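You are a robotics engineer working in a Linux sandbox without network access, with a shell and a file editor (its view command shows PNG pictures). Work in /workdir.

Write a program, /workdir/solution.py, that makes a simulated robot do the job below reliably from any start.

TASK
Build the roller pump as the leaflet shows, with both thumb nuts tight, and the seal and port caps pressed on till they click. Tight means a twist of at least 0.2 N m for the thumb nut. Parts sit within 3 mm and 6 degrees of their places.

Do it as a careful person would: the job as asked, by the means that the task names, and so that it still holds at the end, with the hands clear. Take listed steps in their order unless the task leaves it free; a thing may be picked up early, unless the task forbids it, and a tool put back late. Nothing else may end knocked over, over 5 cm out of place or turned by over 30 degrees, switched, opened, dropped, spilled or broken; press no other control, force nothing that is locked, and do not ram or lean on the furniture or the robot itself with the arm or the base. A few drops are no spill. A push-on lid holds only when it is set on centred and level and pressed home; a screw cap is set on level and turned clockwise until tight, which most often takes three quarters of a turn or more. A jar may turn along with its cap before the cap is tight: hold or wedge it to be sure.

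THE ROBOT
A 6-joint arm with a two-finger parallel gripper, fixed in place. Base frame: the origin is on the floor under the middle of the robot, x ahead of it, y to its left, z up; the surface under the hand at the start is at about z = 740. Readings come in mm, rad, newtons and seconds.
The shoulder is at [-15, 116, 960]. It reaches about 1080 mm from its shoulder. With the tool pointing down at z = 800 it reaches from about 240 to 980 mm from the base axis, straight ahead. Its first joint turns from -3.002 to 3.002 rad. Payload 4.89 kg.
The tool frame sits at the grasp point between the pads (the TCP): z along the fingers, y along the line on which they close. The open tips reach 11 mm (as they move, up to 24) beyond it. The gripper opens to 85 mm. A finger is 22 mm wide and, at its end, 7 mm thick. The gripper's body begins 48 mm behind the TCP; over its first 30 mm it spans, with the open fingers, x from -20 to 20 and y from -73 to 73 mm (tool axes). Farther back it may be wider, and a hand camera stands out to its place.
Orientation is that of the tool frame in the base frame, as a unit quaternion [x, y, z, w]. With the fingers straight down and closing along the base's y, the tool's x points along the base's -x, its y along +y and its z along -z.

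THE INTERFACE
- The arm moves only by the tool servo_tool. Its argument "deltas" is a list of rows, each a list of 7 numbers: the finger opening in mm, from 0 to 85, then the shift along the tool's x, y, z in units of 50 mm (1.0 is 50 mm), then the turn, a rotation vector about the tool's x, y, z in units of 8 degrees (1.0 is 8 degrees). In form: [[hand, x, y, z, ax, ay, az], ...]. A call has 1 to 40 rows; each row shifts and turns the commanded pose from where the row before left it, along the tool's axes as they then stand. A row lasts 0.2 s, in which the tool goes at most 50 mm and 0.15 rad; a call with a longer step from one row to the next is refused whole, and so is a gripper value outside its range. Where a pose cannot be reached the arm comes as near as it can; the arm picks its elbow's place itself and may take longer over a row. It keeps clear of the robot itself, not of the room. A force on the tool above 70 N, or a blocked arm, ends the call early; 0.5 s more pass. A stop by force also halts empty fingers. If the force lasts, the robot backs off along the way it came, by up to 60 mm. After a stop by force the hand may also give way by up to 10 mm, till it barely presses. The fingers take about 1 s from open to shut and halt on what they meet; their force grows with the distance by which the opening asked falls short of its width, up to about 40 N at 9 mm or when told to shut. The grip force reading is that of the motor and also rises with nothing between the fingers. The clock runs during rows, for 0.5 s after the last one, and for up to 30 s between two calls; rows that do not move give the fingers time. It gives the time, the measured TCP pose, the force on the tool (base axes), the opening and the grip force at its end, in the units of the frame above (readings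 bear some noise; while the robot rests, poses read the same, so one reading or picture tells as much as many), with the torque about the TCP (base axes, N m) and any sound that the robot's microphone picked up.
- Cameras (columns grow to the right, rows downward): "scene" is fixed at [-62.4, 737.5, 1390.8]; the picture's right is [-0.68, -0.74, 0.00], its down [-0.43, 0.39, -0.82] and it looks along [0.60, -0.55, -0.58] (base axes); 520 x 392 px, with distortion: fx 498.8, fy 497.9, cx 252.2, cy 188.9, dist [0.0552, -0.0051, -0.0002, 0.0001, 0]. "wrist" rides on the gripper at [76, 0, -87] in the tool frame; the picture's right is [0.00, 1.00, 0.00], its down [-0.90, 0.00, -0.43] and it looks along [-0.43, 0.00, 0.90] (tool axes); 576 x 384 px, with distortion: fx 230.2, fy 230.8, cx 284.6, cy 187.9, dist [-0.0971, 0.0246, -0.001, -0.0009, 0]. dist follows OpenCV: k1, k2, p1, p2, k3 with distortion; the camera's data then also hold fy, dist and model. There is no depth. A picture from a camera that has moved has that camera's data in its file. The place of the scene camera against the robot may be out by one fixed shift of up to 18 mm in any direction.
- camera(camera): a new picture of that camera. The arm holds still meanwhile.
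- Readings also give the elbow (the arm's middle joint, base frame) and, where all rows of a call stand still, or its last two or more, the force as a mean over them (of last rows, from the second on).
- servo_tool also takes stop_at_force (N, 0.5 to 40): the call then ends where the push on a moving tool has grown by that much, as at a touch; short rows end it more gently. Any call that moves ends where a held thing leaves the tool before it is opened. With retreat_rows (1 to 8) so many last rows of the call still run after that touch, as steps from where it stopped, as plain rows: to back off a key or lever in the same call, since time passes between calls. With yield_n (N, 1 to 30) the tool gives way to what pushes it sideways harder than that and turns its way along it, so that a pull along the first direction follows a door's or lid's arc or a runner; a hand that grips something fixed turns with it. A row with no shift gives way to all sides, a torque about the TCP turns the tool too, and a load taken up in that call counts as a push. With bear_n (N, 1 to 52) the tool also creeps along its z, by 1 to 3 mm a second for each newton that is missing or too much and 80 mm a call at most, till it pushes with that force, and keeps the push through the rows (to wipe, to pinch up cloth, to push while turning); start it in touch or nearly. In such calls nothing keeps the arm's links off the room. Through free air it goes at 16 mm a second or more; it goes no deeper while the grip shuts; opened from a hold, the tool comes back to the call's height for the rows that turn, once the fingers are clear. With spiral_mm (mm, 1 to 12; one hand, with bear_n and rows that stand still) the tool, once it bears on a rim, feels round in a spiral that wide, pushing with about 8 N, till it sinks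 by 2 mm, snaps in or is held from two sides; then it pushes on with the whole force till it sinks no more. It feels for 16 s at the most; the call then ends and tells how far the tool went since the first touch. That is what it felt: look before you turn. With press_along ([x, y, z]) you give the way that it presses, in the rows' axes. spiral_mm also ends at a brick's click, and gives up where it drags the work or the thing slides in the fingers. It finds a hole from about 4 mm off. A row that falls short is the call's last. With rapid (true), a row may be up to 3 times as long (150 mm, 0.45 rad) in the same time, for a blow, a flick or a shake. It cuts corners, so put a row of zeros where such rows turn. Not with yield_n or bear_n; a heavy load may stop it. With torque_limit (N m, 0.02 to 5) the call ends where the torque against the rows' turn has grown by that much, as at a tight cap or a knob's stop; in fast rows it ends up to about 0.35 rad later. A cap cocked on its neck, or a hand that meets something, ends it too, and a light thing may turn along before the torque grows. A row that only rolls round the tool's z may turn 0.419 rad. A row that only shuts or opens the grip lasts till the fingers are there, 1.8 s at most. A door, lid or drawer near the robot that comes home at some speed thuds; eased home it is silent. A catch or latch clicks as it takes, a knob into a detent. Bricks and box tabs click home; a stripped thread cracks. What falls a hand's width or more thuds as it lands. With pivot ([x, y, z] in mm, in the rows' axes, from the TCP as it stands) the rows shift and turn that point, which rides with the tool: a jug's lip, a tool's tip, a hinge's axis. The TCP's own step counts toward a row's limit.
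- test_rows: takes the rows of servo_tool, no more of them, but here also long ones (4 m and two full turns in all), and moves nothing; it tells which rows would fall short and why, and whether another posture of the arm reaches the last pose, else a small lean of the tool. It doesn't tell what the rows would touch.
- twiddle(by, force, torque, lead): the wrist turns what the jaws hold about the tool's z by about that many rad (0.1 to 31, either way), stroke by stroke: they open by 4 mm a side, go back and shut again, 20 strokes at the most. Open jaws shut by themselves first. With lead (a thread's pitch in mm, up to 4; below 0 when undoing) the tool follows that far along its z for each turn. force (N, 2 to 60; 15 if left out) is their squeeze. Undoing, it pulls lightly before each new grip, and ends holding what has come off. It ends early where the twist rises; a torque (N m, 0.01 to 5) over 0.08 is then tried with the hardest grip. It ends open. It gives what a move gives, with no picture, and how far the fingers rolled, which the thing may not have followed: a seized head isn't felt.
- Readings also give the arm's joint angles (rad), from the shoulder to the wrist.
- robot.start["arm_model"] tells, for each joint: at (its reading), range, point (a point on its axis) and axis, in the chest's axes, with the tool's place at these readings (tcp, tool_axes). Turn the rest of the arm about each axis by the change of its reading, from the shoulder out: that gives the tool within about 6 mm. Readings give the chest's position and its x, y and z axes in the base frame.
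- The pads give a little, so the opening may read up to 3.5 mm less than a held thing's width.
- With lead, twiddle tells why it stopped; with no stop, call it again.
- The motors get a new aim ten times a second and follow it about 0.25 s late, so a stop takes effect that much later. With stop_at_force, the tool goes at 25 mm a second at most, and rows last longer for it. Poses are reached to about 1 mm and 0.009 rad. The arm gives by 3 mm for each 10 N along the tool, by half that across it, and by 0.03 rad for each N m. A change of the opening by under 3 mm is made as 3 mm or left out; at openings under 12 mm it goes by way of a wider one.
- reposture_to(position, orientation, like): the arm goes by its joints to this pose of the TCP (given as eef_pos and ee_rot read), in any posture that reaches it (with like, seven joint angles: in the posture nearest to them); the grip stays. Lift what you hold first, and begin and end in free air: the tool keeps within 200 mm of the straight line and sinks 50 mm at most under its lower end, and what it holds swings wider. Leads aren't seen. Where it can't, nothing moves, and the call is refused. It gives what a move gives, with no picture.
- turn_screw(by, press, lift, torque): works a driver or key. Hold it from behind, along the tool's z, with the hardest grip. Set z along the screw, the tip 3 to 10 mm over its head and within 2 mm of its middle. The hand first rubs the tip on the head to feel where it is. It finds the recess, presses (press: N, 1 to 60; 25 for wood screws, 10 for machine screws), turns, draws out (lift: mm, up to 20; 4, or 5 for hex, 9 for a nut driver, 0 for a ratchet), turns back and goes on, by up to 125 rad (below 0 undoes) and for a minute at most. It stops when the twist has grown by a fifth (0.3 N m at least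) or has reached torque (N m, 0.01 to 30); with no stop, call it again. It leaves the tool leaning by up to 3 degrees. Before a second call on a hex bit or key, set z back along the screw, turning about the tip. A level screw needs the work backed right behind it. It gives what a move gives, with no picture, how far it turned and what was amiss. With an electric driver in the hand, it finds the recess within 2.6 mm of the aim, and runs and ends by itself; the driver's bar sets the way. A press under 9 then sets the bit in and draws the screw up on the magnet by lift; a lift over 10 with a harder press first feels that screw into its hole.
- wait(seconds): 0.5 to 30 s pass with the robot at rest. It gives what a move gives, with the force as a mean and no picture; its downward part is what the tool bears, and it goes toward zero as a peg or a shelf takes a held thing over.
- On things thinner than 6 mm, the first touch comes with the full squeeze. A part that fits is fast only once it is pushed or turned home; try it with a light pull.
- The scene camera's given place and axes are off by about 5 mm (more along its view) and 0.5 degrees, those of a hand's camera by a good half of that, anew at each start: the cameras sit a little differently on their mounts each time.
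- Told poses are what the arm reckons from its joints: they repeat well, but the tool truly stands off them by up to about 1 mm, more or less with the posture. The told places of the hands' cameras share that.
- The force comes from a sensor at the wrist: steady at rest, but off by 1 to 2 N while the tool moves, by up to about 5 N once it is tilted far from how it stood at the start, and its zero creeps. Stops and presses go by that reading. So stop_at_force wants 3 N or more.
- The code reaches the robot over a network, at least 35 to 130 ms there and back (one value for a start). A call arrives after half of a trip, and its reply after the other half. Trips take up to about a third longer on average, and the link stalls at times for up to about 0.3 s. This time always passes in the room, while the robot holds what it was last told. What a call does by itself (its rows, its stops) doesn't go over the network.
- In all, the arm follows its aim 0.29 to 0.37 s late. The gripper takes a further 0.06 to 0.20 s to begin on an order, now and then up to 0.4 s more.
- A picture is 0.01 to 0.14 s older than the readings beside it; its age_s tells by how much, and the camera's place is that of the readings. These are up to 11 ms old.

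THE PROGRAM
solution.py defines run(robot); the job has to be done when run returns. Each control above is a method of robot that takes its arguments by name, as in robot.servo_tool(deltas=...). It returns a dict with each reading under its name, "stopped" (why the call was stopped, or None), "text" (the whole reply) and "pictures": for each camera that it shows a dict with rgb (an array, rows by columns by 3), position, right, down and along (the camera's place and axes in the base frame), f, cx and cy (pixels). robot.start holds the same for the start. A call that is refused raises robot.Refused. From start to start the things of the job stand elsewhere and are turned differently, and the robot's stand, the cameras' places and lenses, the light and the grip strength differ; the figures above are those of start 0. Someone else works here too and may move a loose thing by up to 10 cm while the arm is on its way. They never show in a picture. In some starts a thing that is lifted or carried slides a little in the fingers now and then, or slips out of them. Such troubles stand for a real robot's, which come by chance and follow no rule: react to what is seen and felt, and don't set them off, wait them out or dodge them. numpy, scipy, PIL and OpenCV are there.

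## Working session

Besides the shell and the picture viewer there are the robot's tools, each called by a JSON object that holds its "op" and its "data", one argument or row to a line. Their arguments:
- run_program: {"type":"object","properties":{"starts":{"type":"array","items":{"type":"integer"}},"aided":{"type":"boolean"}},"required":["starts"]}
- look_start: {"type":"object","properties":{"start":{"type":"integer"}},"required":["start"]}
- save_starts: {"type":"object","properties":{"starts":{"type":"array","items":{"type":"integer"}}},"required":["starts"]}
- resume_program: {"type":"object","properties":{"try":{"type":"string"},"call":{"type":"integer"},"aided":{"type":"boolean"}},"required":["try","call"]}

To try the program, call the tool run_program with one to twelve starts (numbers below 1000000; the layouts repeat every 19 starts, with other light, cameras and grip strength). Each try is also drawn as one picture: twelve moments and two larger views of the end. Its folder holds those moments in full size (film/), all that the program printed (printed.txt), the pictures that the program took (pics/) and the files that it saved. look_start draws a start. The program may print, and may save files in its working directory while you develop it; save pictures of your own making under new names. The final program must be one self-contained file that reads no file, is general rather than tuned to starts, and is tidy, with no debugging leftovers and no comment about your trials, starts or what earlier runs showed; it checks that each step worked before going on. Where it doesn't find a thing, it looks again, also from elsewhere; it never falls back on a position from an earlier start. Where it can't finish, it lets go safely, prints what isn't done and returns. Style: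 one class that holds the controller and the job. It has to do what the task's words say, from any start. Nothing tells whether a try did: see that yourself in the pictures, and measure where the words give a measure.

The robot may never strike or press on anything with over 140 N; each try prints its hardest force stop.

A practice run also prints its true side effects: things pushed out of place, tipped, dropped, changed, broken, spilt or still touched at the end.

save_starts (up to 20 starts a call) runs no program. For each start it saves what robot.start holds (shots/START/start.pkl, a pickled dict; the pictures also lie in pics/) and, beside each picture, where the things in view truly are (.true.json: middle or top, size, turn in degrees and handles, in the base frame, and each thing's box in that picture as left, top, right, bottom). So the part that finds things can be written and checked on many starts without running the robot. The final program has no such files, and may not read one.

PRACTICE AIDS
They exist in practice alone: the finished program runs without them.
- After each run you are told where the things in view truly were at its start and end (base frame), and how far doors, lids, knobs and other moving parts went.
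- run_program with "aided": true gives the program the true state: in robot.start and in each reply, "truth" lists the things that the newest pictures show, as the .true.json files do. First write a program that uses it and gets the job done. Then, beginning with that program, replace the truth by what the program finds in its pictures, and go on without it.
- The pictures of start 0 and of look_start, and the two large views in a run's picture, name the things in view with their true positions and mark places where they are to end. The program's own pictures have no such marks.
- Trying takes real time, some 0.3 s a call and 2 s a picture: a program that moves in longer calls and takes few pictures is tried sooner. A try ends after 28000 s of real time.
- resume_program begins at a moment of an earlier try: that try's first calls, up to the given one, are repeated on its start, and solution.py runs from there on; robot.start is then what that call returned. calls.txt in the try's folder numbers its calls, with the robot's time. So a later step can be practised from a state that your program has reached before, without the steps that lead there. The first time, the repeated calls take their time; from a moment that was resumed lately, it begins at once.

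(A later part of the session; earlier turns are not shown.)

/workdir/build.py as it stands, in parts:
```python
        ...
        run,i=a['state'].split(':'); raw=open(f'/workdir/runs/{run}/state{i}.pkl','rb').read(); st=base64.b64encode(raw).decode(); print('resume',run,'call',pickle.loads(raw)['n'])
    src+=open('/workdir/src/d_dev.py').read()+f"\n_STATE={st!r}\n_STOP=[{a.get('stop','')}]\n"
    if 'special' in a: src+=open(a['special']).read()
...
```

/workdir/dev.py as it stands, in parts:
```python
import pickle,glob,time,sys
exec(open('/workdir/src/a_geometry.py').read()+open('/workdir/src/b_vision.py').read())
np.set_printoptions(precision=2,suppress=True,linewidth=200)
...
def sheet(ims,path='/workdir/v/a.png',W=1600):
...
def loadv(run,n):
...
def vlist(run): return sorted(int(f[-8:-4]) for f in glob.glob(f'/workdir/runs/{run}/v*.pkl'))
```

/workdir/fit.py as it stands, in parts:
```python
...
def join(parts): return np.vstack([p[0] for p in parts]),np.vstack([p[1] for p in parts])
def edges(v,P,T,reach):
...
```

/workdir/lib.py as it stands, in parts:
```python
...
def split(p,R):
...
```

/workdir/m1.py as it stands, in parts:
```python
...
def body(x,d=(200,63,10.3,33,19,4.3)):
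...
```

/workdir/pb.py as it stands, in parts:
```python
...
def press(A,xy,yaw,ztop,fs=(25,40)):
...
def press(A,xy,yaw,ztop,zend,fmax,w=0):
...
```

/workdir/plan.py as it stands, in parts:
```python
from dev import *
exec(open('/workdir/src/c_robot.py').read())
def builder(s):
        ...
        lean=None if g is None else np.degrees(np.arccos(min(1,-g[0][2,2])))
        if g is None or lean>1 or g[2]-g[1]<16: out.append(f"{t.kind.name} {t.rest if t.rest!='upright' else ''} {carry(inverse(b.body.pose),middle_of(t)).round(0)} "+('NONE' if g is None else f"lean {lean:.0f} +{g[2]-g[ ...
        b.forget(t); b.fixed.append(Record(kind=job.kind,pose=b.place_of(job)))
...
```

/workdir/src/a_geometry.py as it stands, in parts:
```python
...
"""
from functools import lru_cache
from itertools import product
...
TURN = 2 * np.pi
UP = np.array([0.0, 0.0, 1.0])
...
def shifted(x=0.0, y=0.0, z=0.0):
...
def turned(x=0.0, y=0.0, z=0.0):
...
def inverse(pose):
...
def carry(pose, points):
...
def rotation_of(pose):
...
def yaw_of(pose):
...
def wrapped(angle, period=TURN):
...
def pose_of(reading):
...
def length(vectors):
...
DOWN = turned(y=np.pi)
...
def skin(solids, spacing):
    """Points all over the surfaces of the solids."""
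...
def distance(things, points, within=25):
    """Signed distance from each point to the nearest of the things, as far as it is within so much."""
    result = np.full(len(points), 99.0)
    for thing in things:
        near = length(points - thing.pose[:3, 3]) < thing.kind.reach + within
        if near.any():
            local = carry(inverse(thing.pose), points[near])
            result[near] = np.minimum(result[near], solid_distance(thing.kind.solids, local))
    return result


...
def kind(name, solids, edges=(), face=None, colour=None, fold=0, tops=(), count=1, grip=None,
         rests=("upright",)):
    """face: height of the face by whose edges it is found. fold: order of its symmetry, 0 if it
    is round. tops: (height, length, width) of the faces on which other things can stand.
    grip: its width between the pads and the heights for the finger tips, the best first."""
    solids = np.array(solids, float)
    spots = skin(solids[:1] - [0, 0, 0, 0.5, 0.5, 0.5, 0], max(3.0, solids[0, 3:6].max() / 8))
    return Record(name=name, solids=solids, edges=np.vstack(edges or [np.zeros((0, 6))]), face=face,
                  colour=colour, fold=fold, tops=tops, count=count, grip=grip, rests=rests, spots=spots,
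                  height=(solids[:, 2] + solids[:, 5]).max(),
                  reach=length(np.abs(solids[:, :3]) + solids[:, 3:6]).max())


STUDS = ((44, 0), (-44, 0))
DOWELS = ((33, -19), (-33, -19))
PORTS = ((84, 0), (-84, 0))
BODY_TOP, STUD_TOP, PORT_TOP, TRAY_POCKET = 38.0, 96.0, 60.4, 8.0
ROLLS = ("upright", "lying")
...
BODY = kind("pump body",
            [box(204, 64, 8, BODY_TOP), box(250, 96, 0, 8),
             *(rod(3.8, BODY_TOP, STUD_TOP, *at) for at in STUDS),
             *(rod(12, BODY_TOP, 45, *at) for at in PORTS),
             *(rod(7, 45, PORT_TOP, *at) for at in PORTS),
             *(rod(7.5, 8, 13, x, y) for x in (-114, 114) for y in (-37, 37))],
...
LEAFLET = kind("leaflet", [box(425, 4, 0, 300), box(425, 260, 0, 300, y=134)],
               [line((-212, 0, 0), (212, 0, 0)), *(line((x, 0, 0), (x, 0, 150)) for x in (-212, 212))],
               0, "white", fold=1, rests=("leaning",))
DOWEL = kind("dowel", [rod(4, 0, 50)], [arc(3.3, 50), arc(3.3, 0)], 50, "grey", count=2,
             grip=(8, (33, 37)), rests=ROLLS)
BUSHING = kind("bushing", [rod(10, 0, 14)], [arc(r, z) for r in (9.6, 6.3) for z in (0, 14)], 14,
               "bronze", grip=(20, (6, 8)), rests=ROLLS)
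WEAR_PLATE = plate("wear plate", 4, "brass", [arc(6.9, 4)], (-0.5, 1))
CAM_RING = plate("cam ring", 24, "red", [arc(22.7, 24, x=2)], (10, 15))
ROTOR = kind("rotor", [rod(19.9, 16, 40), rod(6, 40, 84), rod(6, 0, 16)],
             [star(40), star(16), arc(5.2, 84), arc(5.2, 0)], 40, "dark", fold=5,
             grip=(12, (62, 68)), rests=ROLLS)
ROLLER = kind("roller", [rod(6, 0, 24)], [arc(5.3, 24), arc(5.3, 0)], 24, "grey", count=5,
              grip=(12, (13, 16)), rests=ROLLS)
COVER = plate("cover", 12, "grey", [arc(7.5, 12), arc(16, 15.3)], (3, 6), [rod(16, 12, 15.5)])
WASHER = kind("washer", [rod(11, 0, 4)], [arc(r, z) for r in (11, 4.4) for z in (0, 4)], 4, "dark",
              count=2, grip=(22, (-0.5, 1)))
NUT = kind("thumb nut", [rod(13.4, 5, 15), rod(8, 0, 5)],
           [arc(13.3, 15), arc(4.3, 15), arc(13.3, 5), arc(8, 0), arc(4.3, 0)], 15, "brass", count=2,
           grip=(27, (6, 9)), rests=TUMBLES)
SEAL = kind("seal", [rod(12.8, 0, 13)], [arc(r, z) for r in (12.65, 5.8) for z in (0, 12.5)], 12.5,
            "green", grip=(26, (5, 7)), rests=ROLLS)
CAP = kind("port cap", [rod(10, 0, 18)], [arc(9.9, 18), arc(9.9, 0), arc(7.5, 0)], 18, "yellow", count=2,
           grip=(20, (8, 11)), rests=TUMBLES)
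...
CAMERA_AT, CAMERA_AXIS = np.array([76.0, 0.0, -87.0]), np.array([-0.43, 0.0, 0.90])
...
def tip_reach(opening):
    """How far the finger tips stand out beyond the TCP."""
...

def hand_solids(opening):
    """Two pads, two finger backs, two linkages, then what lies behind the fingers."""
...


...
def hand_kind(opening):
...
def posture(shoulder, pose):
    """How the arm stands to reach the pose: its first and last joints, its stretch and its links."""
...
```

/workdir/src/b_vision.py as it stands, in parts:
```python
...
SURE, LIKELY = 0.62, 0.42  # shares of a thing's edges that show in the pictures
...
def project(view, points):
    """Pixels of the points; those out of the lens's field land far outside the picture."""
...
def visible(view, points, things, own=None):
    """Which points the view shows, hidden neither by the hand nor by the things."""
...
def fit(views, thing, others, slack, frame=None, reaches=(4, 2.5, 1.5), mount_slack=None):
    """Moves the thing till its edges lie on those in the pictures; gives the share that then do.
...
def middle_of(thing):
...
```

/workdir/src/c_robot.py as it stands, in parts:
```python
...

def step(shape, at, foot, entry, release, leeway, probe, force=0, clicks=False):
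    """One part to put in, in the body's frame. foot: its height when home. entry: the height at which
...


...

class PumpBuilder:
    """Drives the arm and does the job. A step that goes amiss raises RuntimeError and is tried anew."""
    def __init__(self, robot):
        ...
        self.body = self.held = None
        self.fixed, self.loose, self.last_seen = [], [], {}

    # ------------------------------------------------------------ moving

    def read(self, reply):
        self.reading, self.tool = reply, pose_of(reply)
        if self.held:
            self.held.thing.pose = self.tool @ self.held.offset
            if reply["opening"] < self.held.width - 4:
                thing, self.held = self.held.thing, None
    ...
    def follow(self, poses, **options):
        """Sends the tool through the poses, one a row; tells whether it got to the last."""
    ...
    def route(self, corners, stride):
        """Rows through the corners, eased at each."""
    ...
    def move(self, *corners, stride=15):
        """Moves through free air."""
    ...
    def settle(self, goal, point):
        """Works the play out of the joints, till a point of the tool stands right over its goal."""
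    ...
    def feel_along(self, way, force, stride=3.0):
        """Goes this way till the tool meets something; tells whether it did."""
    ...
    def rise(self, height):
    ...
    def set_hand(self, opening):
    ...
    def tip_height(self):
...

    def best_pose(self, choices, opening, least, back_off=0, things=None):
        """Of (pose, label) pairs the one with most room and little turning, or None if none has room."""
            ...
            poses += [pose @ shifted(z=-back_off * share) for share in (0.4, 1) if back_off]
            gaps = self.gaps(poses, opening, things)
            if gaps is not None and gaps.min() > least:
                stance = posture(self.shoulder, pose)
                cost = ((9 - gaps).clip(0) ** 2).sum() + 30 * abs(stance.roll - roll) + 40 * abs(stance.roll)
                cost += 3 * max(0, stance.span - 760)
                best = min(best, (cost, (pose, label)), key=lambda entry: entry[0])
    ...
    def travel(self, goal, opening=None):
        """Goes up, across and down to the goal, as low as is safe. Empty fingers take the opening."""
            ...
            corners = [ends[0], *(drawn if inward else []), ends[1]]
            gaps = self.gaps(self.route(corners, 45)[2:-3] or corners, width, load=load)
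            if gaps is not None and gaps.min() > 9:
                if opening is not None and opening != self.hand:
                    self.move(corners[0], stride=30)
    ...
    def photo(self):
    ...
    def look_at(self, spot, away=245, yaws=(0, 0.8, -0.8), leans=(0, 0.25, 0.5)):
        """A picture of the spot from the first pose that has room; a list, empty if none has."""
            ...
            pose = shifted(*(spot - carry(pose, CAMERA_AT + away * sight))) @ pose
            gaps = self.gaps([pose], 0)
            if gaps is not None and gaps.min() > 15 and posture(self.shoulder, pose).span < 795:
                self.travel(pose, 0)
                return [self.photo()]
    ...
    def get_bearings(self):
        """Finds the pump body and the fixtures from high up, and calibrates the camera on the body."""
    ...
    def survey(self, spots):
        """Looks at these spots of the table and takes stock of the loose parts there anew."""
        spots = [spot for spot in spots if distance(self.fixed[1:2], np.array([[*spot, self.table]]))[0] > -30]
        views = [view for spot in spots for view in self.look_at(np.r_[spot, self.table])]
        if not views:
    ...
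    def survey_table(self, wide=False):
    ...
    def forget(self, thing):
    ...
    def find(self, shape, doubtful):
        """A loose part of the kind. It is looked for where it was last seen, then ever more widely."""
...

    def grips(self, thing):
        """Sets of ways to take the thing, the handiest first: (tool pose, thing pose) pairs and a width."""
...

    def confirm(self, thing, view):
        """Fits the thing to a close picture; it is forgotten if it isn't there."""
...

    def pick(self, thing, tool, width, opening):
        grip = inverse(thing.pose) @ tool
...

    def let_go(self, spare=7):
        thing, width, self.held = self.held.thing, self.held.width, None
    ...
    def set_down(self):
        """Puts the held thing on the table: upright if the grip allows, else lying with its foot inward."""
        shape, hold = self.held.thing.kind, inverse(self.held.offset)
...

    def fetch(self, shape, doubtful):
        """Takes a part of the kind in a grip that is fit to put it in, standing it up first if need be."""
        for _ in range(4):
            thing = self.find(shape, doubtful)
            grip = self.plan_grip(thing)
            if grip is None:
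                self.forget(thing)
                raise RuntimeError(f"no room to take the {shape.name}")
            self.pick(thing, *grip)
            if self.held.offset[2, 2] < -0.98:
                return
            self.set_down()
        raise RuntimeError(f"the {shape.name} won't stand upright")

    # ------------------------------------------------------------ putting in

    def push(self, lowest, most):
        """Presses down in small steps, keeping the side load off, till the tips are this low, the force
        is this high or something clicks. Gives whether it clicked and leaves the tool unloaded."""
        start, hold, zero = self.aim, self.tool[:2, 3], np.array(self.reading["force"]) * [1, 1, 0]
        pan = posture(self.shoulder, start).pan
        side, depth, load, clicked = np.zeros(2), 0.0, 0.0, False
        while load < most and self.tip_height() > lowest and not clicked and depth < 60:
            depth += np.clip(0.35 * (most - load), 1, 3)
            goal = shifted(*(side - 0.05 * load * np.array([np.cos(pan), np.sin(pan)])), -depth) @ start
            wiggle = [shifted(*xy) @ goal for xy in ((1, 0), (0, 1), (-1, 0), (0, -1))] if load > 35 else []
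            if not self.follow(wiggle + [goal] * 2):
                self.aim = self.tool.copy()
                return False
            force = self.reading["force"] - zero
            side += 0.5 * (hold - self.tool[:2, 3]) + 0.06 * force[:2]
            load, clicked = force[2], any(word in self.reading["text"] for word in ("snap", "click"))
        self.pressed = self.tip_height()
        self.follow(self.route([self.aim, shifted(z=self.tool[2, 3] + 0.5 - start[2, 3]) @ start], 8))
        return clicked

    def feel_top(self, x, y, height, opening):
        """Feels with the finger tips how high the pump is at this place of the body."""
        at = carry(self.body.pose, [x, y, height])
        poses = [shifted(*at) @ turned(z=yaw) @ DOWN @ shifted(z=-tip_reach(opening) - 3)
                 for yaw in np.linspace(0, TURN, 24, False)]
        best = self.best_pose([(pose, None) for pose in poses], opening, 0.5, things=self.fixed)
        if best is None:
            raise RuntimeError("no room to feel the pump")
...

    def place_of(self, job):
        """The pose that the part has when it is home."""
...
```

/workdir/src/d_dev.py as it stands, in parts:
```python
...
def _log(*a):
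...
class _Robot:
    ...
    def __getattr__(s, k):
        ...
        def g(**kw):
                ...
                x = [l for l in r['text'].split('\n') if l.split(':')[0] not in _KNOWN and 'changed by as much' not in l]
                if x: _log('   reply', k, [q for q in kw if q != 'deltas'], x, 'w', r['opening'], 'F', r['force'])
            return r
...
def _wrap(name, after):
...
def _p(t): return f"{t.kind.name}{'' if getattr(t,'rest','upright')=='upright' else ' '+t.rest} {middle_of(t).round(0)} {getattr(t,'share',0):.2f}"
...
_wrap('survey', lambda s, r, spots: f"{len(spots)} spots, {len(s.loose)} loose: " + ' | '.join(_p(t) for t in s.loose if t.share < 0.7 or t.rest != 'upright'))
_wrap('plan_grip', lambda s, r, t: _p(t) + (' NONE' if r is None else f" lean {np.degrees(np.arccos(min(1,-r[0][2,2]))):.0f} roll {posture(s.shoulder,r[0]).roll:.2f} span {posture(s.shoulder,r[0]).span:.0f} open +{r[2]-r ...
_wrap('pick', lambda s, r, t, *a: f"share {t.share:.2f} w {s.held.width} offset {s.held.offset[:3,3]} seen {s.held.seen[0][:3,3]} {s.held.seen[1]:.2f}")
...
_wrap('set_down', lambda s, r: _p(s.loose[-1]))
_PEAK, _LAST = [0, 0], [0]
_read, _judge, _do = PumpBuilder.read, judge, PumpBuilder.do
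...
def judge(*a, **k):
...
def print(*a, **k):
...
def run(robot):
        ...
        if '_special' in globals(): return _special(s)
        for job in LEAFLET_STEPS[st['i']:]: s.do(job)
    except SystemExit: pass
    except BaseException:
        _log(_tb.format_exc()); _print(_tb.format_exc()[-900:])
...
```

View /workdir/v/a.png

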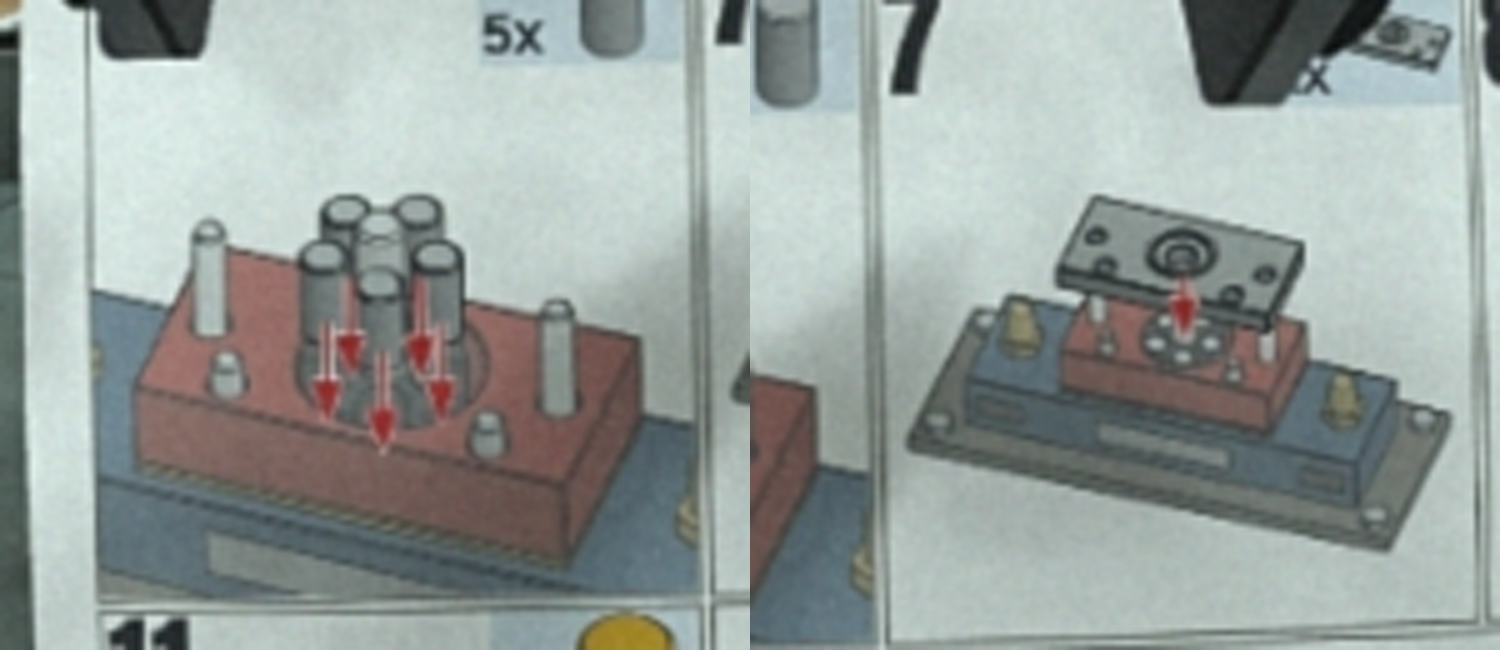

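```bash
cd /workdir
python3 - <<'EOF'
import re
p='/workdir/src/a_geometry.py'; s=open(p).read()
s=s.replace('''    result = np.full(len(points), 99.0)
    for thing in things:
        near = length(points - thing.pose[:3, 3]) < thing.kind.reach + within
        if near.any():
            local = carry(inverse(thing.pose), points[near])
''','''    result, low, high = np.full(len(points), 99.0), points.min(0), points.max(0)
    for thing in things:
        origin, radius = thing.pose[:3, 3], thing.kind.reach + within
        if length(origin.clip(low, high) - origin) < radius:
            near = length(points - origin) < radius
            local = carry(inverse(thing.pose), points[near])
''')
open(p,'w').write(s)

p='/workdir/src/c_robot.py'; s=open(p).read()
def sub(a,b,new):
    global s
    i=s.index(a); j=s.index(b,i) if b else len(s)
    s=s[:i]+new+s[j:]
sub('def step(','class PumpBuilder','''def step(shape, at, foot, entry, release, leeway, probe, force=15, clicks=False):
    """One part to put in, in the body's frame. foot: its height when home. entry: the height at which
    its foot first meets something. release: that at which it is let go, or up to leeway higher.
    probe: where its top is felt and pressed (x, y, height, opening). force: the hardest press."""
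    return Record(kind=shape, at=at, foot=foot, entry=entry, release=release, leeway=leeway,
                  probe=probe, force=force, clicks=clicks)


LEAFLET_STEPS = (
    *(step(DOWEL, at, 24, BODY_TOP, 30, 6.5, (*at, 74, 0), 62) for at in DOWELS),
    step(BUSHING, (0, 0), 24, BODY_TOP, 33, 3.5, (0, 0, BODY_TOP, 0), 62),
    step(WEAR_PLATE, (0, 0), 38, STUD_TOP, 38, 3, (0, 18, 42, 0)),
    step(CAM_RING, (0, 0), 42, STUD_TOP, 42, 3, (24, 19, 66, 0)),
    step(ROTOR, (0, 0), 26, 66, 26, 4, (0, 0, 110, 0)),
    *(step(ROLLER, pocket, 42, 66, 54, 6, None) for pocket in (0, 1, 4, 2, 3)),
    step(COVER, (0, 0), 66, 110, 66, 3, (27, 18, 78, 0)),
    *(step(WASHER, at, 78, STUD_TOP, 78, 4, (*at, 82, 12)) for at in STUDS),
    *(step(NUT, at, 82, STUD_TOP, 86, 7, (*at, 97, 0), 0) for at in STUDS),
    step(SEAL, (0, 0), 78.6, 110, 79, 4, (0, 0, 91.6, 16), 60, clicks=True),
    *(step(CAP, at, 45.2, PORT_TOP, 46, 5, (*at, 63.2, 0), 60, clicks=True) for at in PORTS))
THREAD_PITCH, NUT_TORQUE = 1.25, 0.35
ATTEMPTS = 8


''')
s=s.replace('''        self.fixed, self.loose, self.last_seen = [], [], {}
''','''        self.fixed, self.loose, self.last_seen = [], [], {}
        self.clicked = False
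''')
s=s.replace('''        self.reading, self.tool = reply, pose_of(reply)
        if self.held:
''','''        self.reading, self.tool = reply, pose_of(reply)
        self.clicked |= bool(re.search("heard.*(snap|click)", reply["text"]))
        if self.held:
''')
s=s.replace('''            gaps = self.gaps(poses, opening, things)
            if gaps is not None and gaps.min() > least:
                stance = posture(self.shoulder, pose)
                cost = ((9 - gaps).clip(0) ** 2).sum() + 30 * abs(stance.roll - roll) + 40 * abs(stance.roll)
''','''            if self.has_room(poses[:1], opening, least, things) and self.has_room(poses, opening, least, things):
                gaps, stance = self.gaps(poses, opening, things), posture(self.shoulder, pose)
                cost = ((9 - gaps).clip(0) ** 2).sum() + 30 * abs(stance.roll - roll) + 40 * abs(stance.roll)
''')
s=s.replace('''    def best_pose(self''','''    def has_room(self, poses, opening, least, things=None, load=None):
        gaps = self.gaps(poses, opening, things, load)
        return gaps is not None and gaps.min() > least

    def best_pose(self''')
s=s.replace('''            gaps = self.gaps(self.route(corners, 45)[2:-3] or corners, width, load=load)
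            if gaps is not None and gaps.min() > 9:
''','''            if self.has_room(self.route(corners, 45)[2:-3] or corners, width, 9, load=load):
''')
s=s.replace('''            gaps = self.gaps([pose], 0)
            if gaps is not None and gaps.min() > 15 and posture(self.shoulder, pose).span < 795:
''','''            if self.has_room([pose], 0, 15) and posture(self.shoulder, pose).span < 795:
''')
s=s.replace('''        spots = [spot for spot in spots if distance(self.fixed[1:2], np.array([[*spot, self.table]]))[0] > -30]
''','''        leaflet = [thing for thing in self.fixed if thing.kind is LEAFLET]
        spots = [spot for spot in spots if distance(leaflet, np.array([[*spot, self.table]]))[0] > -30]
''')
sub('    def grips(','    def confirm(','''    def headings(self, thing, count):
        """So many yaws all round, squared up with the thing or, if it is round, with its nearest neighbour."""
        if thing.kind.fold != 1:
            above = middle_of(thing)[None] + 5 * UP
            thing = min((other for other in self.fixed + self.loose if other.kind.tops),
                        key=lambda other: distance([other], above, 99)[0])
        return yaw_of(thing.pose) + np.linspace(0, TURN, count, False)

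    def lying_grips(self, thing):
        """Grips with the hand leaning toward the thing's top, from which it can be stood up; then upright ones."""
        shape, (width, heights) = thing.kind, thing.kind.grip
        along = heights[0] + 4 if shape is ROTOR else max(16, shape.height / 2)
        depth = min(shape.solids[0, 3] - 1.5, 11)
        ends = [thing.pose]
        if shape.rests is ROLLS and shape is not ROTOR:
            ends.append(thing.pose @ shifted(z=shape.height) @ turned(x=np.pi))
        for lean, turns in ((0.87, [0]), (0.78, [0]), (0.7, [np.pi]), (0, [0, np.pi])):
            choices = []
            for pose, turn in product(ends, turns):
                at = carry(pose, [0, 0, along if lean else 54 if shape is ROTOR else shape.height / 2])
                heading = np.arctan2(-pose[1, 2], -pose[0, 2])
                choices.append((tips_at(at - depth * UP, heading, lean, 11 * bool(lean), width) @ turned(z=turn), pose))
            yield choices

    def standing_grips(self, thing):
        """Grips from straight above, then off the middle of the pads, then with the hand leaning."""
        shape, (width, heights) = thing.kind, thing.kind.grip
        offsets = ((5, -5), (7.5, -7.5)) if shape is ROLLER else ((0,), (4, -4))
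        ways = [(0, height, each) for each in offsets for height in heights]
        ways += [(lean, max(heights[0], 6), (np.sign(lean) * offset,))
                 for offset in (5, 7.5) for lean in (0.3, -0.3, 0.5, -0.5, 0.7, -0.7)]
        foot, yaws = thing.pose[:3, 3], self.headings(thing, 2 if shape.fold == 1 else 24)
        if thing.rest == "inverted":
            ways, foot = [(lean, 9.5, (0,)) for lean in (0.78, -0.78)], foot - shape.height * UP
        for lean, height, each in ways:
            yield [(tips_at(foot + height * UP, yaw, lean, offset, width), thing.pose)
                   for yaw in yaws for offset in each]

    def plan_grip(self, thing):
        """The handiest grip with room round it: the tool's pose and the opening; or None."""
        width = thing.kind.grip[0]
        for least in (2.2, 1.2):
            for choices in self.lying_grips(thing) if thing.rest == "lying" else self.standing_grips(thing):
                for opening in (width + 16, width + 10, width + 7):
                    lower = shifted(z=tip_reach(width) - tip_reach(opening))
                    best = self.best_pose([(tool @ lower, pose) for tool, pose in choices], opening, least, 45)
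                    if best:
                        thing.pose = best[1]
                        return best[0] @ inverse(lower), opening
        return None

    def shove(self, thing):
        """Pushes a thing that can't be gripped where it is to another place, if possible nearer the arm."""
        others = [other for other in self.fixed + self.loose if other is not thing]
        points, middle = carry(thing.pose, skin(thing.kind.solids, 6)), middle_of(thing)
        reach = middle - self.shoulder
        self.forget(thing)
        for yaw in sorted(self.headings(thing, 4 if thing.kind.fold == 1 else 8),
                          key=lambda yaw: reach @ turned(z=yaw)[:3, 0])[:-1]:
            way = turned(z=yaw)[:3, 0]
            behind = np.r_[middle[:2], points[:, 2].min() + 2.5] + way * (((points - middle) @ way).min() - 28)
            for far, lean in product((140, 100, 60), (0, 0.35, 0.55, 0.7)):
                start = tips_at(behind, yaw + np.pi, lean, 11, 0) @ turned(z=np.pi * (lean == 0 and way @ reach > 0))
                shifts = np.linspace(0, far, 8)[:, None] * way
                if (self.has_room([shifted(*shift) @ start for shift in shifts], 0, 2, others) and
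                        distance(others, np.vstack([points + shift + UP for shift in shifts])).min() > -0.5):
                    self.travel(shifted(z=40) @ start, 0)
                    if not self.feel_along(-40 * UP, 6):
                        self.feel_along(far * way, 25, 5)
                    self.move(shifted(*(40 * UP - 10 * way)) @ self.aim)
                    self.last_seen[thing.kind.name] += (far - 20) * way[:2]
                    return
        raise RuntimeError(f"no room to take the {thing.kind.name}")

''')
sub('    def pick(','    def let_go(','''    def pick(self, thing, tool, opening):
        """Looks at the thing from close by, takes it, checks its width and lifts it."""
        grip = inverse(thing.pose) @ tool
        self.travel(tool @ shifted(z=-45), opening)
        self.confirm(thing, self.photo())
        tool = thing.pose @ grip
        self.move(tool @ shifted(z=-30))
        self.settle(tool @ shifted(z=-30), [0, 0, 24])
        self.feel_along(tool[:3, 2] * (tool[:3, 2] @ (tool[:3, 3] - self.tool[:3, 3])), 7, 5)
        if length(tool[:3, 3] - self.tool[:3, 3]) < 3.5:
            self.set_hand(0)
        self.forget(thing)
        if self.hand or abs(self.reading["opening"] - thing.kind.grip[0]) > 2.5:
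            self.set_hand(opening)
            self.move(tool @ shifted(z=-45))
            raise RuntimeError(f"the fingers missed the {thing.kind.name}")
        offset = inverse(self.tool) @ thing.pose
        axis = offset[:3, 1 if thing.kind.fold == 1 else 2]
        square = np.sign(axis[1]) * np.array([0, 1, 0]) if thing.kind.fold == 1 else axis * [1, 0, 1]
        pivot = shifted(*carry(offset, [0, 0, thing.kind.solids[0, 2]]))
        offset = shifted(y=-pivot[1, 3]) @ pivot @ turned(*np.cross(axis, square)) @ inverse(pivot) @ offset
        self.held = Record(thing=thing, offset=offset, width=self.reading["opening"])
        self.rise(20)

    def check_held(self, view):
        """Takes into account how the held thing has slid, if the picture shows that it has."""
        held = self.held.thing
        seen = Record(kind=held.kind, pose=held.pose)
        slack = [3, 0.5, 3, 0.02, 0.1, 0.02] if held.kind.fold == 1 else [2, 0.3, 2, 0, 0.05, 0]
        seen.share = fit([view], seen, self.fixed, slack, self.tool @ shifted(z=18), (6, 4, 2.5, 1.5, 1.5))
        before, now = (carry(thing.pose, held.kind.edges[:, :3]) for thing in (held, seen))
        shown = visible(view, before, [held], held)
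        seen.slid = np.percentile(length(project(view, now[shown]) - project(view, before[shown])), 80)
        if seen.share > LIKELY and seen.slid > 2:
            self.held.offset = inverse(self.tool) @ seen.pose
        return seen

''')
s=s.replace('else lying with its foot inward."""','else lying crosswise."""')
sub('    def fetch(','    # ------------------------------------------------------------ putting in','''    def fetch(self, shape, doubtful):
        """Takes a part of the kind in an upright grip. If need be, it is first freed, shoved or stood up."""
        for _ in range(6):
            thing = self.find(shape, doubtful)
            riders = [other for other in self.loose if middle_of(other)[2] > thing.pose[2, 3] + shape.height
                      and shape.tops and distance([thing], middle_of(other)[None])[0] < other.kind.height]
            thing = riders[0] if riders else thing
            grip = self.plan_grip(thing)
            if grip is None:
                self.shove(thing)
                continue
            self.pick(thing, *grip)
            if thing.kind is shape and self.held.offset[2, 2] < -0.98:
                return
            self.set_down()
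        raise RuntimeError(f"no good grip on the {shape.name}")

''')
sub('    def push(','    def feel_top(','''    def push(self, lowest, most):
        """Presses down in small steps, keeping the side load off, till the tips are this low, the force
        is this high or something clicks. Gives how low the tips got and leaves the tool unloaded."""
        start, hold, zero = self.aim, self.tool[:2, 3], np.array(self.reading["force"]) * [1, 1, 0]
        pan = posture(self.shoulder, start).pan
        side, depth, load = np.zeros(2), 0.0, 0.0
        while load < most and self.tip_height() > lowest and not self.clicked and depth < 60:
            depth += np.clip(0.35 * (most - load), 1, 3)
            goal = shifted(*(side - 0.05 * load * np.array([np.cos(pan), np.sin(pan)])), -depth) @ start
            wiggle = [shifted(*xy) @ goal for xy in ((1, 0), (0, 1), (-1, 0), (0, -1))] if load > 0.55 * most else []
            if not self.follow(wiggle + [goal] * 2):
                self.aim = self.tool.copy()
                return self.tip_height()
            force = self.reading["force"] - zero
            side += 0.5 * (hold - self.tool[:2, 3]) + 0.06 * force[:2]
            load = force[2]
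        reached = self.tip_height()
        self.follow(self.route([self.aim, shifted(z=self.tool[2, 3] + 0.5 - start[2, 3]) @ start], 8))
        return reached

''')
s=s.replace('''        at = carry(self.body.pose, [x, y, height])
        poses = [shifted(*at) @ turned(z=yaw) @ DOWN @ shifted(z=-tip_reach(opening) - 3)
                 for yaw in np.linspace(0, TURN, 24, False)]
        best = self.best_pose([(pose, None) for pose in poses], opening, 0.5, things=self.fixed)
''','''        at = carry(self.body.pose, [x, y, height + 3])
        choices = [(tips_at(at, yaw, 0, 0, opening), None) for yaw in self.headings(self.body, 24)]
        best = self.best_pose(choices, opening, 0.5, things=self.fixed)
''')
sub('    def place_of(',None,'''    def rotor(self):
        return next(thing for thing in self.fixed if thing.kind is ROTOR)

    def place_of(self, job):
        """The pose that the part has when it is home."""
        if job.kind is not ROLLER:
            return self.body.pose @ shifted(*job.at, job.foot)
        angle = yaw_of(inverse(self.body.pose) @ self.rotor().pose) + job.at * TURN / 5
        return self.body.pose @ turned(z=angle) @ shifted(14.7 + 0.3 * np.cos(angle), 0, job.foot)

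    def insert(self, job):
        """Carries the held part over its place and lowers it in, feeling for the way if it must."""
        def tool_at(height, place):
            return shifted(z=height - job.foot) @ place @ inverse(self.held.offset)

        def to_go():
            return self.held.thing.pose[2, 3] - self.table - job.release

        places = [self.place_of(job) @ turned(z=yaw) for yaw in np.linspace(0, TURN, job.kind.fold or 36, False)]
        best = self.best_pose([(tool_at(job.release, place), place) for place in places],
                              self.held.width + 7, 0.3, things=self.fixed)
        if best is None:
            raise RuntimeError(f"no room to put the {job.kind.name} in with this grip")
        self.travel(tool_at(job.entry + 14, best[1]))
        view = self.photo()
        self.check_held(view)
        seen = Record(kind=BODY, pose=self.body.pose)
        fit([view], seen, self.fixed[1:] + [self.held.thing], [0.5, 0.5, 0, 0, 0, 0], reaches=(2.5, 1.5))
        place = seen.pose @ inverse(self.body.pose) @ best[1]
        self.move(tool_at(job.entry + 4, place))
        self.settle(tool_at(job.entry + 4, place), self.held.offset[:3, 3])
        self.clicked = False
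        self.feel_along(-UP * (to_go() + (0 if job.kind in (ROLLER, BUSHING) else 3)), 6)
        for search in ({}, {"spiral_mm": 4}, {"spiral_mm": 4}):
            before = to_go()
            if before > job.leeway:
                self.follow([self.aim] * 8, bear_n=10, **search)
                self.aim = shifted(z=-0.4 * max(0, self.reading["force"][2])) @ self.tool
                self.follow([self.tool] * 2)
                if search and to_go() > before - 1:
                    break
        if to_go() > job.leeway:
            raise RuntimeError(f"the {job.kind.name} won't go in")

    def tighten(self):
        """Runs the held nut down its stud; tells whether it got tight."""
        self.held = None
        for _ in range(5):
            self.read(self.robot.twiddle(by=31, lead=THREAD_PITCH, torque=NUT_TORQUE))
            self.aim, self.hand = self.tool.copy(), self.reading["opening"]
            if "torque asked" in (self.reading["stopped"] or ""):
                return True
        return False

    def look_into_ring(self, side):
        """A picture of the rotor from the side of this pose, to which the rotor's turn is fitted."""
        rotor, offset = self.rotor(), side[:3, 3] - self.body.pose[:3, 3]
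        yaw = np.arctan2(-offset[1], -offset[0])
        views = self.look_at(carry(rotor.pose, 40 * UP), 185, wrapped(yaw + np.array([0, 0.6, -0.6, 1.2, -1.2])))
        fit(views, rotor, [thing for thing in self.fixed if thing is not rotor], [0.3, 0.3, 0, 0, 0, 0.1])
        return views

    def true_rotor(self):
        """Turns the rotor by its shaft till its pockets stand as the leaflet shows them."""
        for _ in range(3):
            self.look_into_ring(self.tool @ shifted(x=CAMERA_AT[0]))
            askew = yaw_of(inverse(self.body.pose) @ self.rotor().pose)
            if abs(askew) < 0.06:
                return
            shaft = carry(self.body.pose, [0, 0, 100])
            tool, _ = self.best_pose([(tips_at(shaft, yaw, 0, 0, 12), None) for yaw in self.headings(self.body, 12)], 26, 0)
            self.travel(shifted(z=20) @ tool, 26)
            self.move(tool)
            self.settle(tool, [0, 0, 24])
            self.set_hand(0)
            self.move(self.aim @ turned(z=askew))
            self.set_hand(26)
            self.rise(20)
            for thing in self.fixed:
                if thing.kind in (ROTOR, ROLLER):
                    thing.pose = self.body.pose @ turned(z=-askew) @ inverse(self.body.pose) @ thing.pose

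    def press_home(self, job, proud):
        """Feels how far the part stands too high, and presses it down if it does or has yet to click."""
        x, y, height, opening = job.probe
        proud = self.feel_top(x, y, height + proud, opening) - height
        for _ in range(3):
            if job.force and proud > -2 and not self.clicked and (proud > 1 or job.clicks):
                proud = self.push(height - 2 if job.clicks else height + 0.3, job.force) - height
        self.rise(15)
        return proud

    def seat(self, job):
        """Lets go of the part, drives it home and checks that it is. If not, it counts as loose again."""
        home, fast = self.place_of(job), True
        if job.kind is DOWEL:
            self.push(self.tip_height() - 7, 18)
        thing, proud = self.held.thing, max(0, self.held.thing.pose[2, 3] - home[2, 3])
        if job.kind is NUT:
            fast, proud = self.tighten(), 0
        else:
            self.let_go()
        self.rise(12)
        thing.pose = shifted(z=proud) @ home
        self.fixed.append(thing)
        try:
            if job.kind is ROLLER:
                thing.pose = home
                views = self.look_into_ring(home)
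                thing.pose = self.place_of(job)
                proud = 0 if judge(views, thing, self.fixed[:-1], self.table_colour, 1) > 0.3 else -np.inf
            else:
                proud = self.press_home(job, proud)
                thing.pose = shifted(z=max(0, proud)) @ home
        finally:
            self.fixed.pop()
            self.last_seen[job.kind.name] = home[:2, 3]
        if abs(proud) < 2 and fast and (self.clicked or not job.clicks):
            self.fixed.append(thing)
            return
        if proud > -2:
            thing.share = 1.0
            self.loose.append(thing)
        raise RuntimeError(f"the {job.kind.name} isn't home")

    # ------------------------------------------------------------ the whole job

    def recover(self):
        """After a mishap: gets the hand up and empty."""
        self.aim = self.tool.copy()
        self.rise(max(5, self.table + 150 - self.tool[2, 3]))
        if self.held:
            self.set_down()

    def persist(self, action):
        """Tries the action, which is told how often it has failed, till it works."""
        for failures in range(ATTEMPTS):
            try:
                if failures:
                    self.recover()
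                return action(failures)
            except (RuntimeError, self.robot.Refused) as trouble:
                print(f"{trouble}; trying again")
        raise LookupError("too many attempts failed")

    def do(self, job):
        def put_in(failures):
            self.fetch(job.kind, failures > 3)
            self.insert(job)
            self.seat(job)

        if job.kind is COVER or job.kind is ROLLER and job.at == 0:
            self.persist(lambda _: self.true_rotor())
        self.persist(put_in)

    def withdraw(self):
        """Leaves the hand empty and well above the work."""
        for _ in range(3):
            try:
                self.recover()
                return self.rise(80)
            except (RuntimeError, self.robot.Refused) as trouble:
                print(trouble)

    def build(self):
        to_do = list(LEAFLET_STEPS)
        try:
            self.persist(lambda _: self.get_bearings())
            self.persist(lambda _: self.survey_table())
            while to_do:
                self.do(to_do[0])
                to_do.pop(0)
            print("The pump is built.")
        except LookupError as trouble:
            print(f"Stopped: {trouble}. Not put in: {', '.join(job.kind.name for job in to_do)}.")
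        self.withdraw()


def run(robot):
    PumpBuilder(robot).build()
''')
open(p,'w').write(s)

p='/workdir/src/a_geometry.py'; s=open(p).read()
s=s.replace('from functools import','import re\nfrom functools import')
s=s.replace('''def hand_solids(''','''def tips_at(point, yaw, lean, offset, opening):
    """The tool's pose with the finger tips at the point, which lies this far toward the camera from their
    middle. The fingers close across the yaw and point down, leaning ahead along it."""
    return shifted(*point) @ turned(z=yaw) @ turned(y=-lean) @ DOWN @ shifted(-offset, 0, -tip_reach(opening))


def hand_solids(''')
s=s.replace('''    return Record(name=name, solids''','''    return Kind(name=name, solids''').replace('''                  colour=colour, fold=fold, tops=tops, count=count, grip=grip, rests=rests, spots=spots,
                  height=(solids[:, 2] + solids[:, 5]).max(),
                  reach=''','''                  colour=colour, fold=fold, tops=tops, count=count, grip=grip, rests=rests, spots=spots,
                  height=(solids[:, 2] + solids[:, 5]).max(),
                  reach=''').replace('return Kind(','return Record(')
open(p,'w').write(s)

p='/workdir/src/d_dev.py'; s=open(p).read()
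sub("_wrap('plan_grip'","_PEAK, _LAST",'''_wrap('plan_grip', lambda s, r, t: _p(t) + (' NONE' if r is None else f" lean {np.degrees(np.arccos(min(1,-r[0][2,2]))):.0f} roll {posture(s.shoulder,r[0]).roll:.2f} span {posture(s.shoulder,r[0]).span:.0f} open +{r[1]-t.kind.grip[0]} tool in thing {(inverse(t.pose)@r[0])[:3,3].round(1)}"))
_wrap('pick', lambda s, r, t, *a: f"share {t.share:.2f} w {s.held.width} offset {s.held.offset[:3,3].round(1)}")
def _ch(s, r, v):
    tr = [t for t in _R.truth or [] if r.kind.name.split()[-1] in t['name'] and length(np.array(t['centre']) - r.pose[:3,3]) < 60]
    tr = min(tr, key=lambda t: length(np.array(t['centre']) - carry(r.pose, [0,0,r.kind.height/2])), default=None)
    return (f"d {((r.pose-s.held.thing.pose)[:3,3]@s.tool[:3,:3]).round(1)} rot {np.degrees(rotation_of(inverse(s.tool)@r.pose@inverse(s.held.thing.pose)@s.tool)).round(1)} share {r.share:.2f} slid {r.slid:.1f}{' ADOPTED' if r.slid>2 and r.share>LIKELY else ''}"
            + (f" truth d {((tr['centre']-carry(s.held.thing.pose,[0,0,r.kind.height/2]))@s.tool[:3,:3]).round(1)} tilt {tr.get('tilt',0)}" if tr else ''))
_wrap('check_held', _ch)
_wrap('insert', lambda s, r, j: f"foot {s.held.thing.pose[2,3]-s.table:.1f} (release {j.release}) off {(s.held.thing.pose-s.place_of(j))[:2,3].round(1)} F {s.reading['force']}")
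_wrap('feel_top', lambda s, r, *a: f"{r:.1f} for {a[2]:.1f}")
_wrap('push', lambda s, r, *a: f"click {s.clicked} at {r:.1f} for {a[0]:.1f} peak {_PEAK[0]:.0f} side {_PEAK[1]:.0f}")
_wrap('look_into_ring', lambda s, r, side: f"{len(r)} rotor {np.degrees(yaw_of(inverse(s.body.pose)@s.rotor().pose)):.1f}")
_wrap('seat', lambda s, r, j: f"judged {_LAST[0]:.2f}" if j.kind is ROLLER else None)
_wrap('set_down', lambda s, r: _p(s.loose[-1]))
_wrap('shove', lambda s, r, t: _p(t))
''')
s=s.replace("if x: _log(","if 'bear_n' in kw or k != 'servo_tool': x.append(r['eef_pos'])\n                if r['stopped'] and 'stop_at_force' not in kw and not x: x = [r['stopped']]\n                if x: _log(")
s=s.replace("        for job in LEAFLET_STEPS[st['i']:]: s.do(job)\n","        for job in LEAFLET_STEPS[st['i']:]: s.do(job)\n        s.withdraw()\n")
open(p,'w').write(s)
EOF
sed -i 's/g\[2\]-g\[1\]/g[1]-t.kind.grip[0]/g' plan.py
grep -n "job.kind in\|thing.kind in" src/c_robot.py
(python3 plan.py 0 1 2 3 4 5 6 7 8 9 > /tmp/p1.txt &) ; python3 plan.py 10 11 12 13 14 15 16 17 18 > /tmp/p2.txt; sleep 8; cat /tmp/p1.txt /tmp/p2.txt
```

```text
524:        self.feel_along(-UP * (to_go() + (0 if job.kind in (ROLLER, BUSHING) else 3)), 6)
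571:                if thing.kind in (ROTOR, ROLLER):
0 
1 rotor lying [-83.  67.  19.] NONE 0s
2 
3 bushing  [-381.   57.    7.] lean 17 +16 0s | roller  [-62.  38.  20.] NONE 10s
4 
5 
6 
7 rotor  [-284.  157.   28.] lean 17 +16 0s
10 
11 
12 dowel  [-340.    2.   34.] lean 17 +16 0s | rotor  [-415.  -51.   28.] lean 17 +16 0s | roller  [-11.  64.  12.] lean 0 +10 0s
13 roller  [-394.   43.   12.] lean 17 +16 0s | cover  [223. 218.   6.] NONE 0s | port cap  [369. 161.   9.] lean 29 +16 0s
14 roller  [-320.   82.   12.] lean 17 +16 0s
15 roller  [-52. -38.  20.] NONE 12s
16 
17 
18 roller  [-428.  -50.   12.] lean 17 +16 0s | roller lying [-126.  -72.    6.] lean 45 +16 0s
```

```bash
cd /workdir && cat /tmp/p1.txt | tail -2; cat > x.py <<'EOF'
from plan import *
for s,K,at,upto in ((1,ROTOR,(-83,67),5),(3,ROLLER,(-62,38),6),(15,ROLLER,(-52,-38),6)):
    b=builder(s)
    for job in LEAFLET_STEPS[:upto]:
        t=max([t for t in b.loose if t.kind is job.kind],key=lambda t:t.share); b.forget(t); b.fixed.append(Record(kind=job.kind,pose=b.place_of(job)))
    t=min(b.loose,key=lambda t:length(carry(inverse(b.body.pose),middle_of(t))[:2]-at))
    for ch in (b.lying_grips(t) if t.rest=='lying' else b.standing_grips(t)):
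        res=[]
        for tool,p in ch:
            g=b.gaps([shifted(z=2)@tool],t.kind.grip[0]+10)
            if g is not None:
                i=g.argmin(); P=hand_kind(t.kind.grip[0]+10).points
                res.append((round(g.min(),1), str(P[i].round(0)) if i<len(P) else 'link', str(carry(inverse(b.body.pose)@tool,P[i]).round(0)) if i<len(P) else ''))
        print(s,max(res) if res else None)
EOF
python3 x.py
```

```text
8 
9 
1 (np.float64(-9.4), '[ 20.  65. -59.]', '[22. -2. 55.]')
1 (np.float64(-11.0), '[ 20.  65. -48.]', '[10. -2. 53.]')
1 (np.float64(-6.7), '[-18. -43. -44.]', '[ 3. 21. 56.]')
1 (np.float64(-5.2), '[-18. -43. -26.]', '[-41.  22.  59.]')
3 (np.float64(-2.5), '[ 18. -26. -15.]', '[-37.  25.  60.]')
3 (np.float64(-0.9), '[ 18. -14. -15.]', '[-48.  25.  63.]')
3 (np.float64(-0.0), '[ 18. -26. -15.]', '[-37.  27.  60.]')
3 (np.float64(-0.0), '[ 18. -26. -15.]', '[-37.  27.  63.]')
3 (np.float64(-9.1), '[ 18. -14. -15.]', '[-43.  18.  54.]')
3 (np.float64(-9.3), '[ 11. -18.  24.]', '[-44.  23.  26.]')
3 (np.float64(-9.0), '[-7. 18. 24.]', '[-48.  23.  27.]')
3 (np.float64(-9.0), '[  7. -18.  24.]', '[-48.  23.  27.]')
3 (np.float64(-9.4), '[ 0. 18. 24.]', '[-52.  23.  24.]')
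3 (np.float64(-9.4), '[  0. -18.  24.]', '[-52.  23.  24.]')
3 (np.float64(-6.8), '[ 18. -14. -15.]', '[-43.  21.  55.]')
3 (np.float64(-7.8), '[-11. -18.  17.]', '[-75.  24.  27.]')
3 (np.float64(-8.1), '[-4. 18. 24.]', '[-47.  24.  26.]')
3 (np.float64(-7.0), '[  7. -14.  24.]', '[-48.  25.  28.]')
3 (np.float64(-10.1), '[ 0. 18. 24.]', '[-54.  21.  26.]')
3 (np.float64(-10.1), '[  0. -18.  24.]', '[-54.  21.  26.]')
15 (np.float64(-2.1), '[-18. -43. -15.]', '[ -9. -25.  60.]')
15 (np.float64(-0.9), '[-18. -43. -15.]', '[ -9. -25.  63.]')
15 (np.float64(0.4), '[-18. -43. -15.]', '[ -9. -28.  60.]')
15 (np.float64(0.4), '[-18. -43. -15.]', '[ -9. -28.  63.]')
15 (np.float64(-8.8), '[-11. -14.  24.]', '[-38. -23.  26.]')
15 (np.float64(-8.6), '[-18. -14. -15.]', '[-33. -19.  54.]')
15 (np.float64(-7.3), '[-11. -18.  24.]', '[-34. -24.  29.]')
15 (np.float64(-8.6), '[ 7. 18. 24.]', '[-38. -23.  27.]')
15 (np.float64(-4.6), '[-11. -18.  24.]', '[-34. -26.  31.]')
15 (np.float64(-7.0), '[ 7. 18. 24.]', '[-37. -25.  29.]')
15 (np.float64(-7.4), '[ 11. -18.  17.]', '[-65. -25.  27.]')
15 (np.float64(-6.3), '[-18. -14. -15.]', '[-33. -21.  55.]')
15 (np.float64(-6.6), '[ -7. -14.  24.]', '[-38. -25.  28.]')
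15 (np.float64(-7.8), '[ 7. 18. 24.]', '[-38. -21.  28.]')
15 (np.float64(-4.9), '[-7. 11. 24.]', '[-63. -27.  31.]')
15 (np.float64(-6.4), '[ 4. 18. 24.]', '[-37. -26.  28.]')
```

```bash
cd /workdir && python3 - <<'EOF'
p='/workdir/src/c_robot.py'; s=open(p).read()
s=s.replace('''        ways += [(lean, max(heights[0], 6), (np.sign(lean) * offset,))
                 for offset in (5, 7.5) for lean in (0.3, -0.3, 0.5, -0.5, 0.7, -0.7)]
''','''        ways += [(side * lean, max(heights[0], 6), (side * offset,))
                 for lean, offset in ((0.3, 5), (0.15, -7.5), (0.5, 5), (0.7, 5)) for side in (1, -1)]
''')
s=s.replace('''            for pose, turn in product(ends, turns):
                at = carry(pose, [0, 0, along if lean else 54 if shape is ROTOR else shape.height / 2])
''','''            spots = [along] if lean else (54, 3) if shape is ROTOR else [shape.height / 2]
            for pose, turn, spot in product(ends, turns, spots):
                at = carry(pose, [0, 0, spot])
''')
s=s.replace("self.held.offset[2, 2] < -0.98","self.held.offset[2, 2] < -0.995")
open(p,'w').write(s)
EOF
python3 plan.py 1 3 15 13; cat > x.py <<'EOF'
from plan import *
class Fake(PumpBuilder):
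    def travel(s,g,o=None): print('travel',g[:3,3],g[:3,2],posture(s.shoulder,g).span); s.aim=g
    def feel_along(s,w,*a): print('feel',w); return False
    def move(s,*a,**k): pass
b=builder(13); b.__class__=Fake
t=[t for t in b.loose if t.kind is COVER][0]; b.loose=[t for t in b.loose if t.kind in (COVER,WASHER,NUT,SEAL,CAP)]
print(t.pose[:3,3]); b.shove(t)
EOF
python3 x.py
```

```text
1 
3 bushing  [-381.   57.    7.] lean 17 +16 0s | roller  [-62.  38.  20.] lean 9 +16 3s
15 roller  [-52. -38.  20.] lean 9 +16 3s
13 roller  [-394.   43.   12.] lean 17 +16 0s | cover  [223. 218.   6.] NONE 0s | port cap  [369. 161.   9.] lean 29 +16 0s
[1078.24 -121.97  739.12]Traceback (most recent call last):
  File "/workdir/x.py", line 8, in <module>
    print(t.pose[:3,3]); b.shove(t)
                         ~~~~~~~^^^
  File "<string>", line 360, in shove
RuntimeError: no room to take the cover
```

```bash
cd /workdir && cat > x.py <<'EOF'
from plan import *
b=builder(13)
t=[t for t in b.loose if t.kind is COVER][0]; b.loose=[t for t in b.loose if t.kind in (WASHER,NUT,SEAL,CAP)]
print([(o.kind.name,o.pose[:2,3].round(0),round(np.degrees(yaw_of(o.pose)))) for o in b.fixed+b.loose])
for lean in (0.35,0.55,0.7,0.85,1.0):
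  for turn in (0,np.pi):
    p=tips_at([1078+27+28,-122,741.6],0,lean,11,0)@turned(z=turn); st=posture(b.shoulder,p); g=b.gaps([p],0)
    print(lean,st.span,st.roll,None if g is None else (g.min(),g.argmin(),len(g)))
V=load(13); v=min(V['high'],key=lambda v:length(v.pose[:3,3]-t.pose[:3,3])); v2=min(V['low'],key=lambda v:length(v.pose[:3,3]-t.pose[:3,3]+[80,-120,0]))
sheet([x.image.clip(0,255).astype(np.uint8) for x in (v,v2)])
EOF
python3 x.py
```

```text
[('pump body', array([860., 100.]), -90), ('leaflet', array([1035.,  226.]), -94), ('parts board', array([800., 376.]), 90), ('plate rest', array([ 701., -143.]), 111), ('thumb nut', array([ 848., -348.]), 0), ('thumb nut', array([ 917., -154.]), 0), ('seal', array([ 727., -302.]), 0), ('port cap', array([ 844., -140.]), 0), ('port cap', array([1022., -268.]), 0), ('washer', array([ 716., -183.]), 0), ('washer', array([ 734., -230.]), 0)]
0.35 896.1428321722533 -0.24189514044550664 None
0.35 896.1428321722533 2.8996975131442864 None
0.55 856.1850183997341 -0.23172083432976592 None
0.55 856.1850183997341 2.9098718192600272 None
0.7 833.3652870951113 -0.21633234477344632 None
0.7 833.3652870951113 2.925260308816347 None
0.85 817.9713208887422 -0.19385518816597677 None
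0.85 817.9713208887422 2.9477374654238164 None
1.0 810.8845334752659 -0.16421912603861125 None
1.0 810.8845334752659 2.977373527551182 None
```

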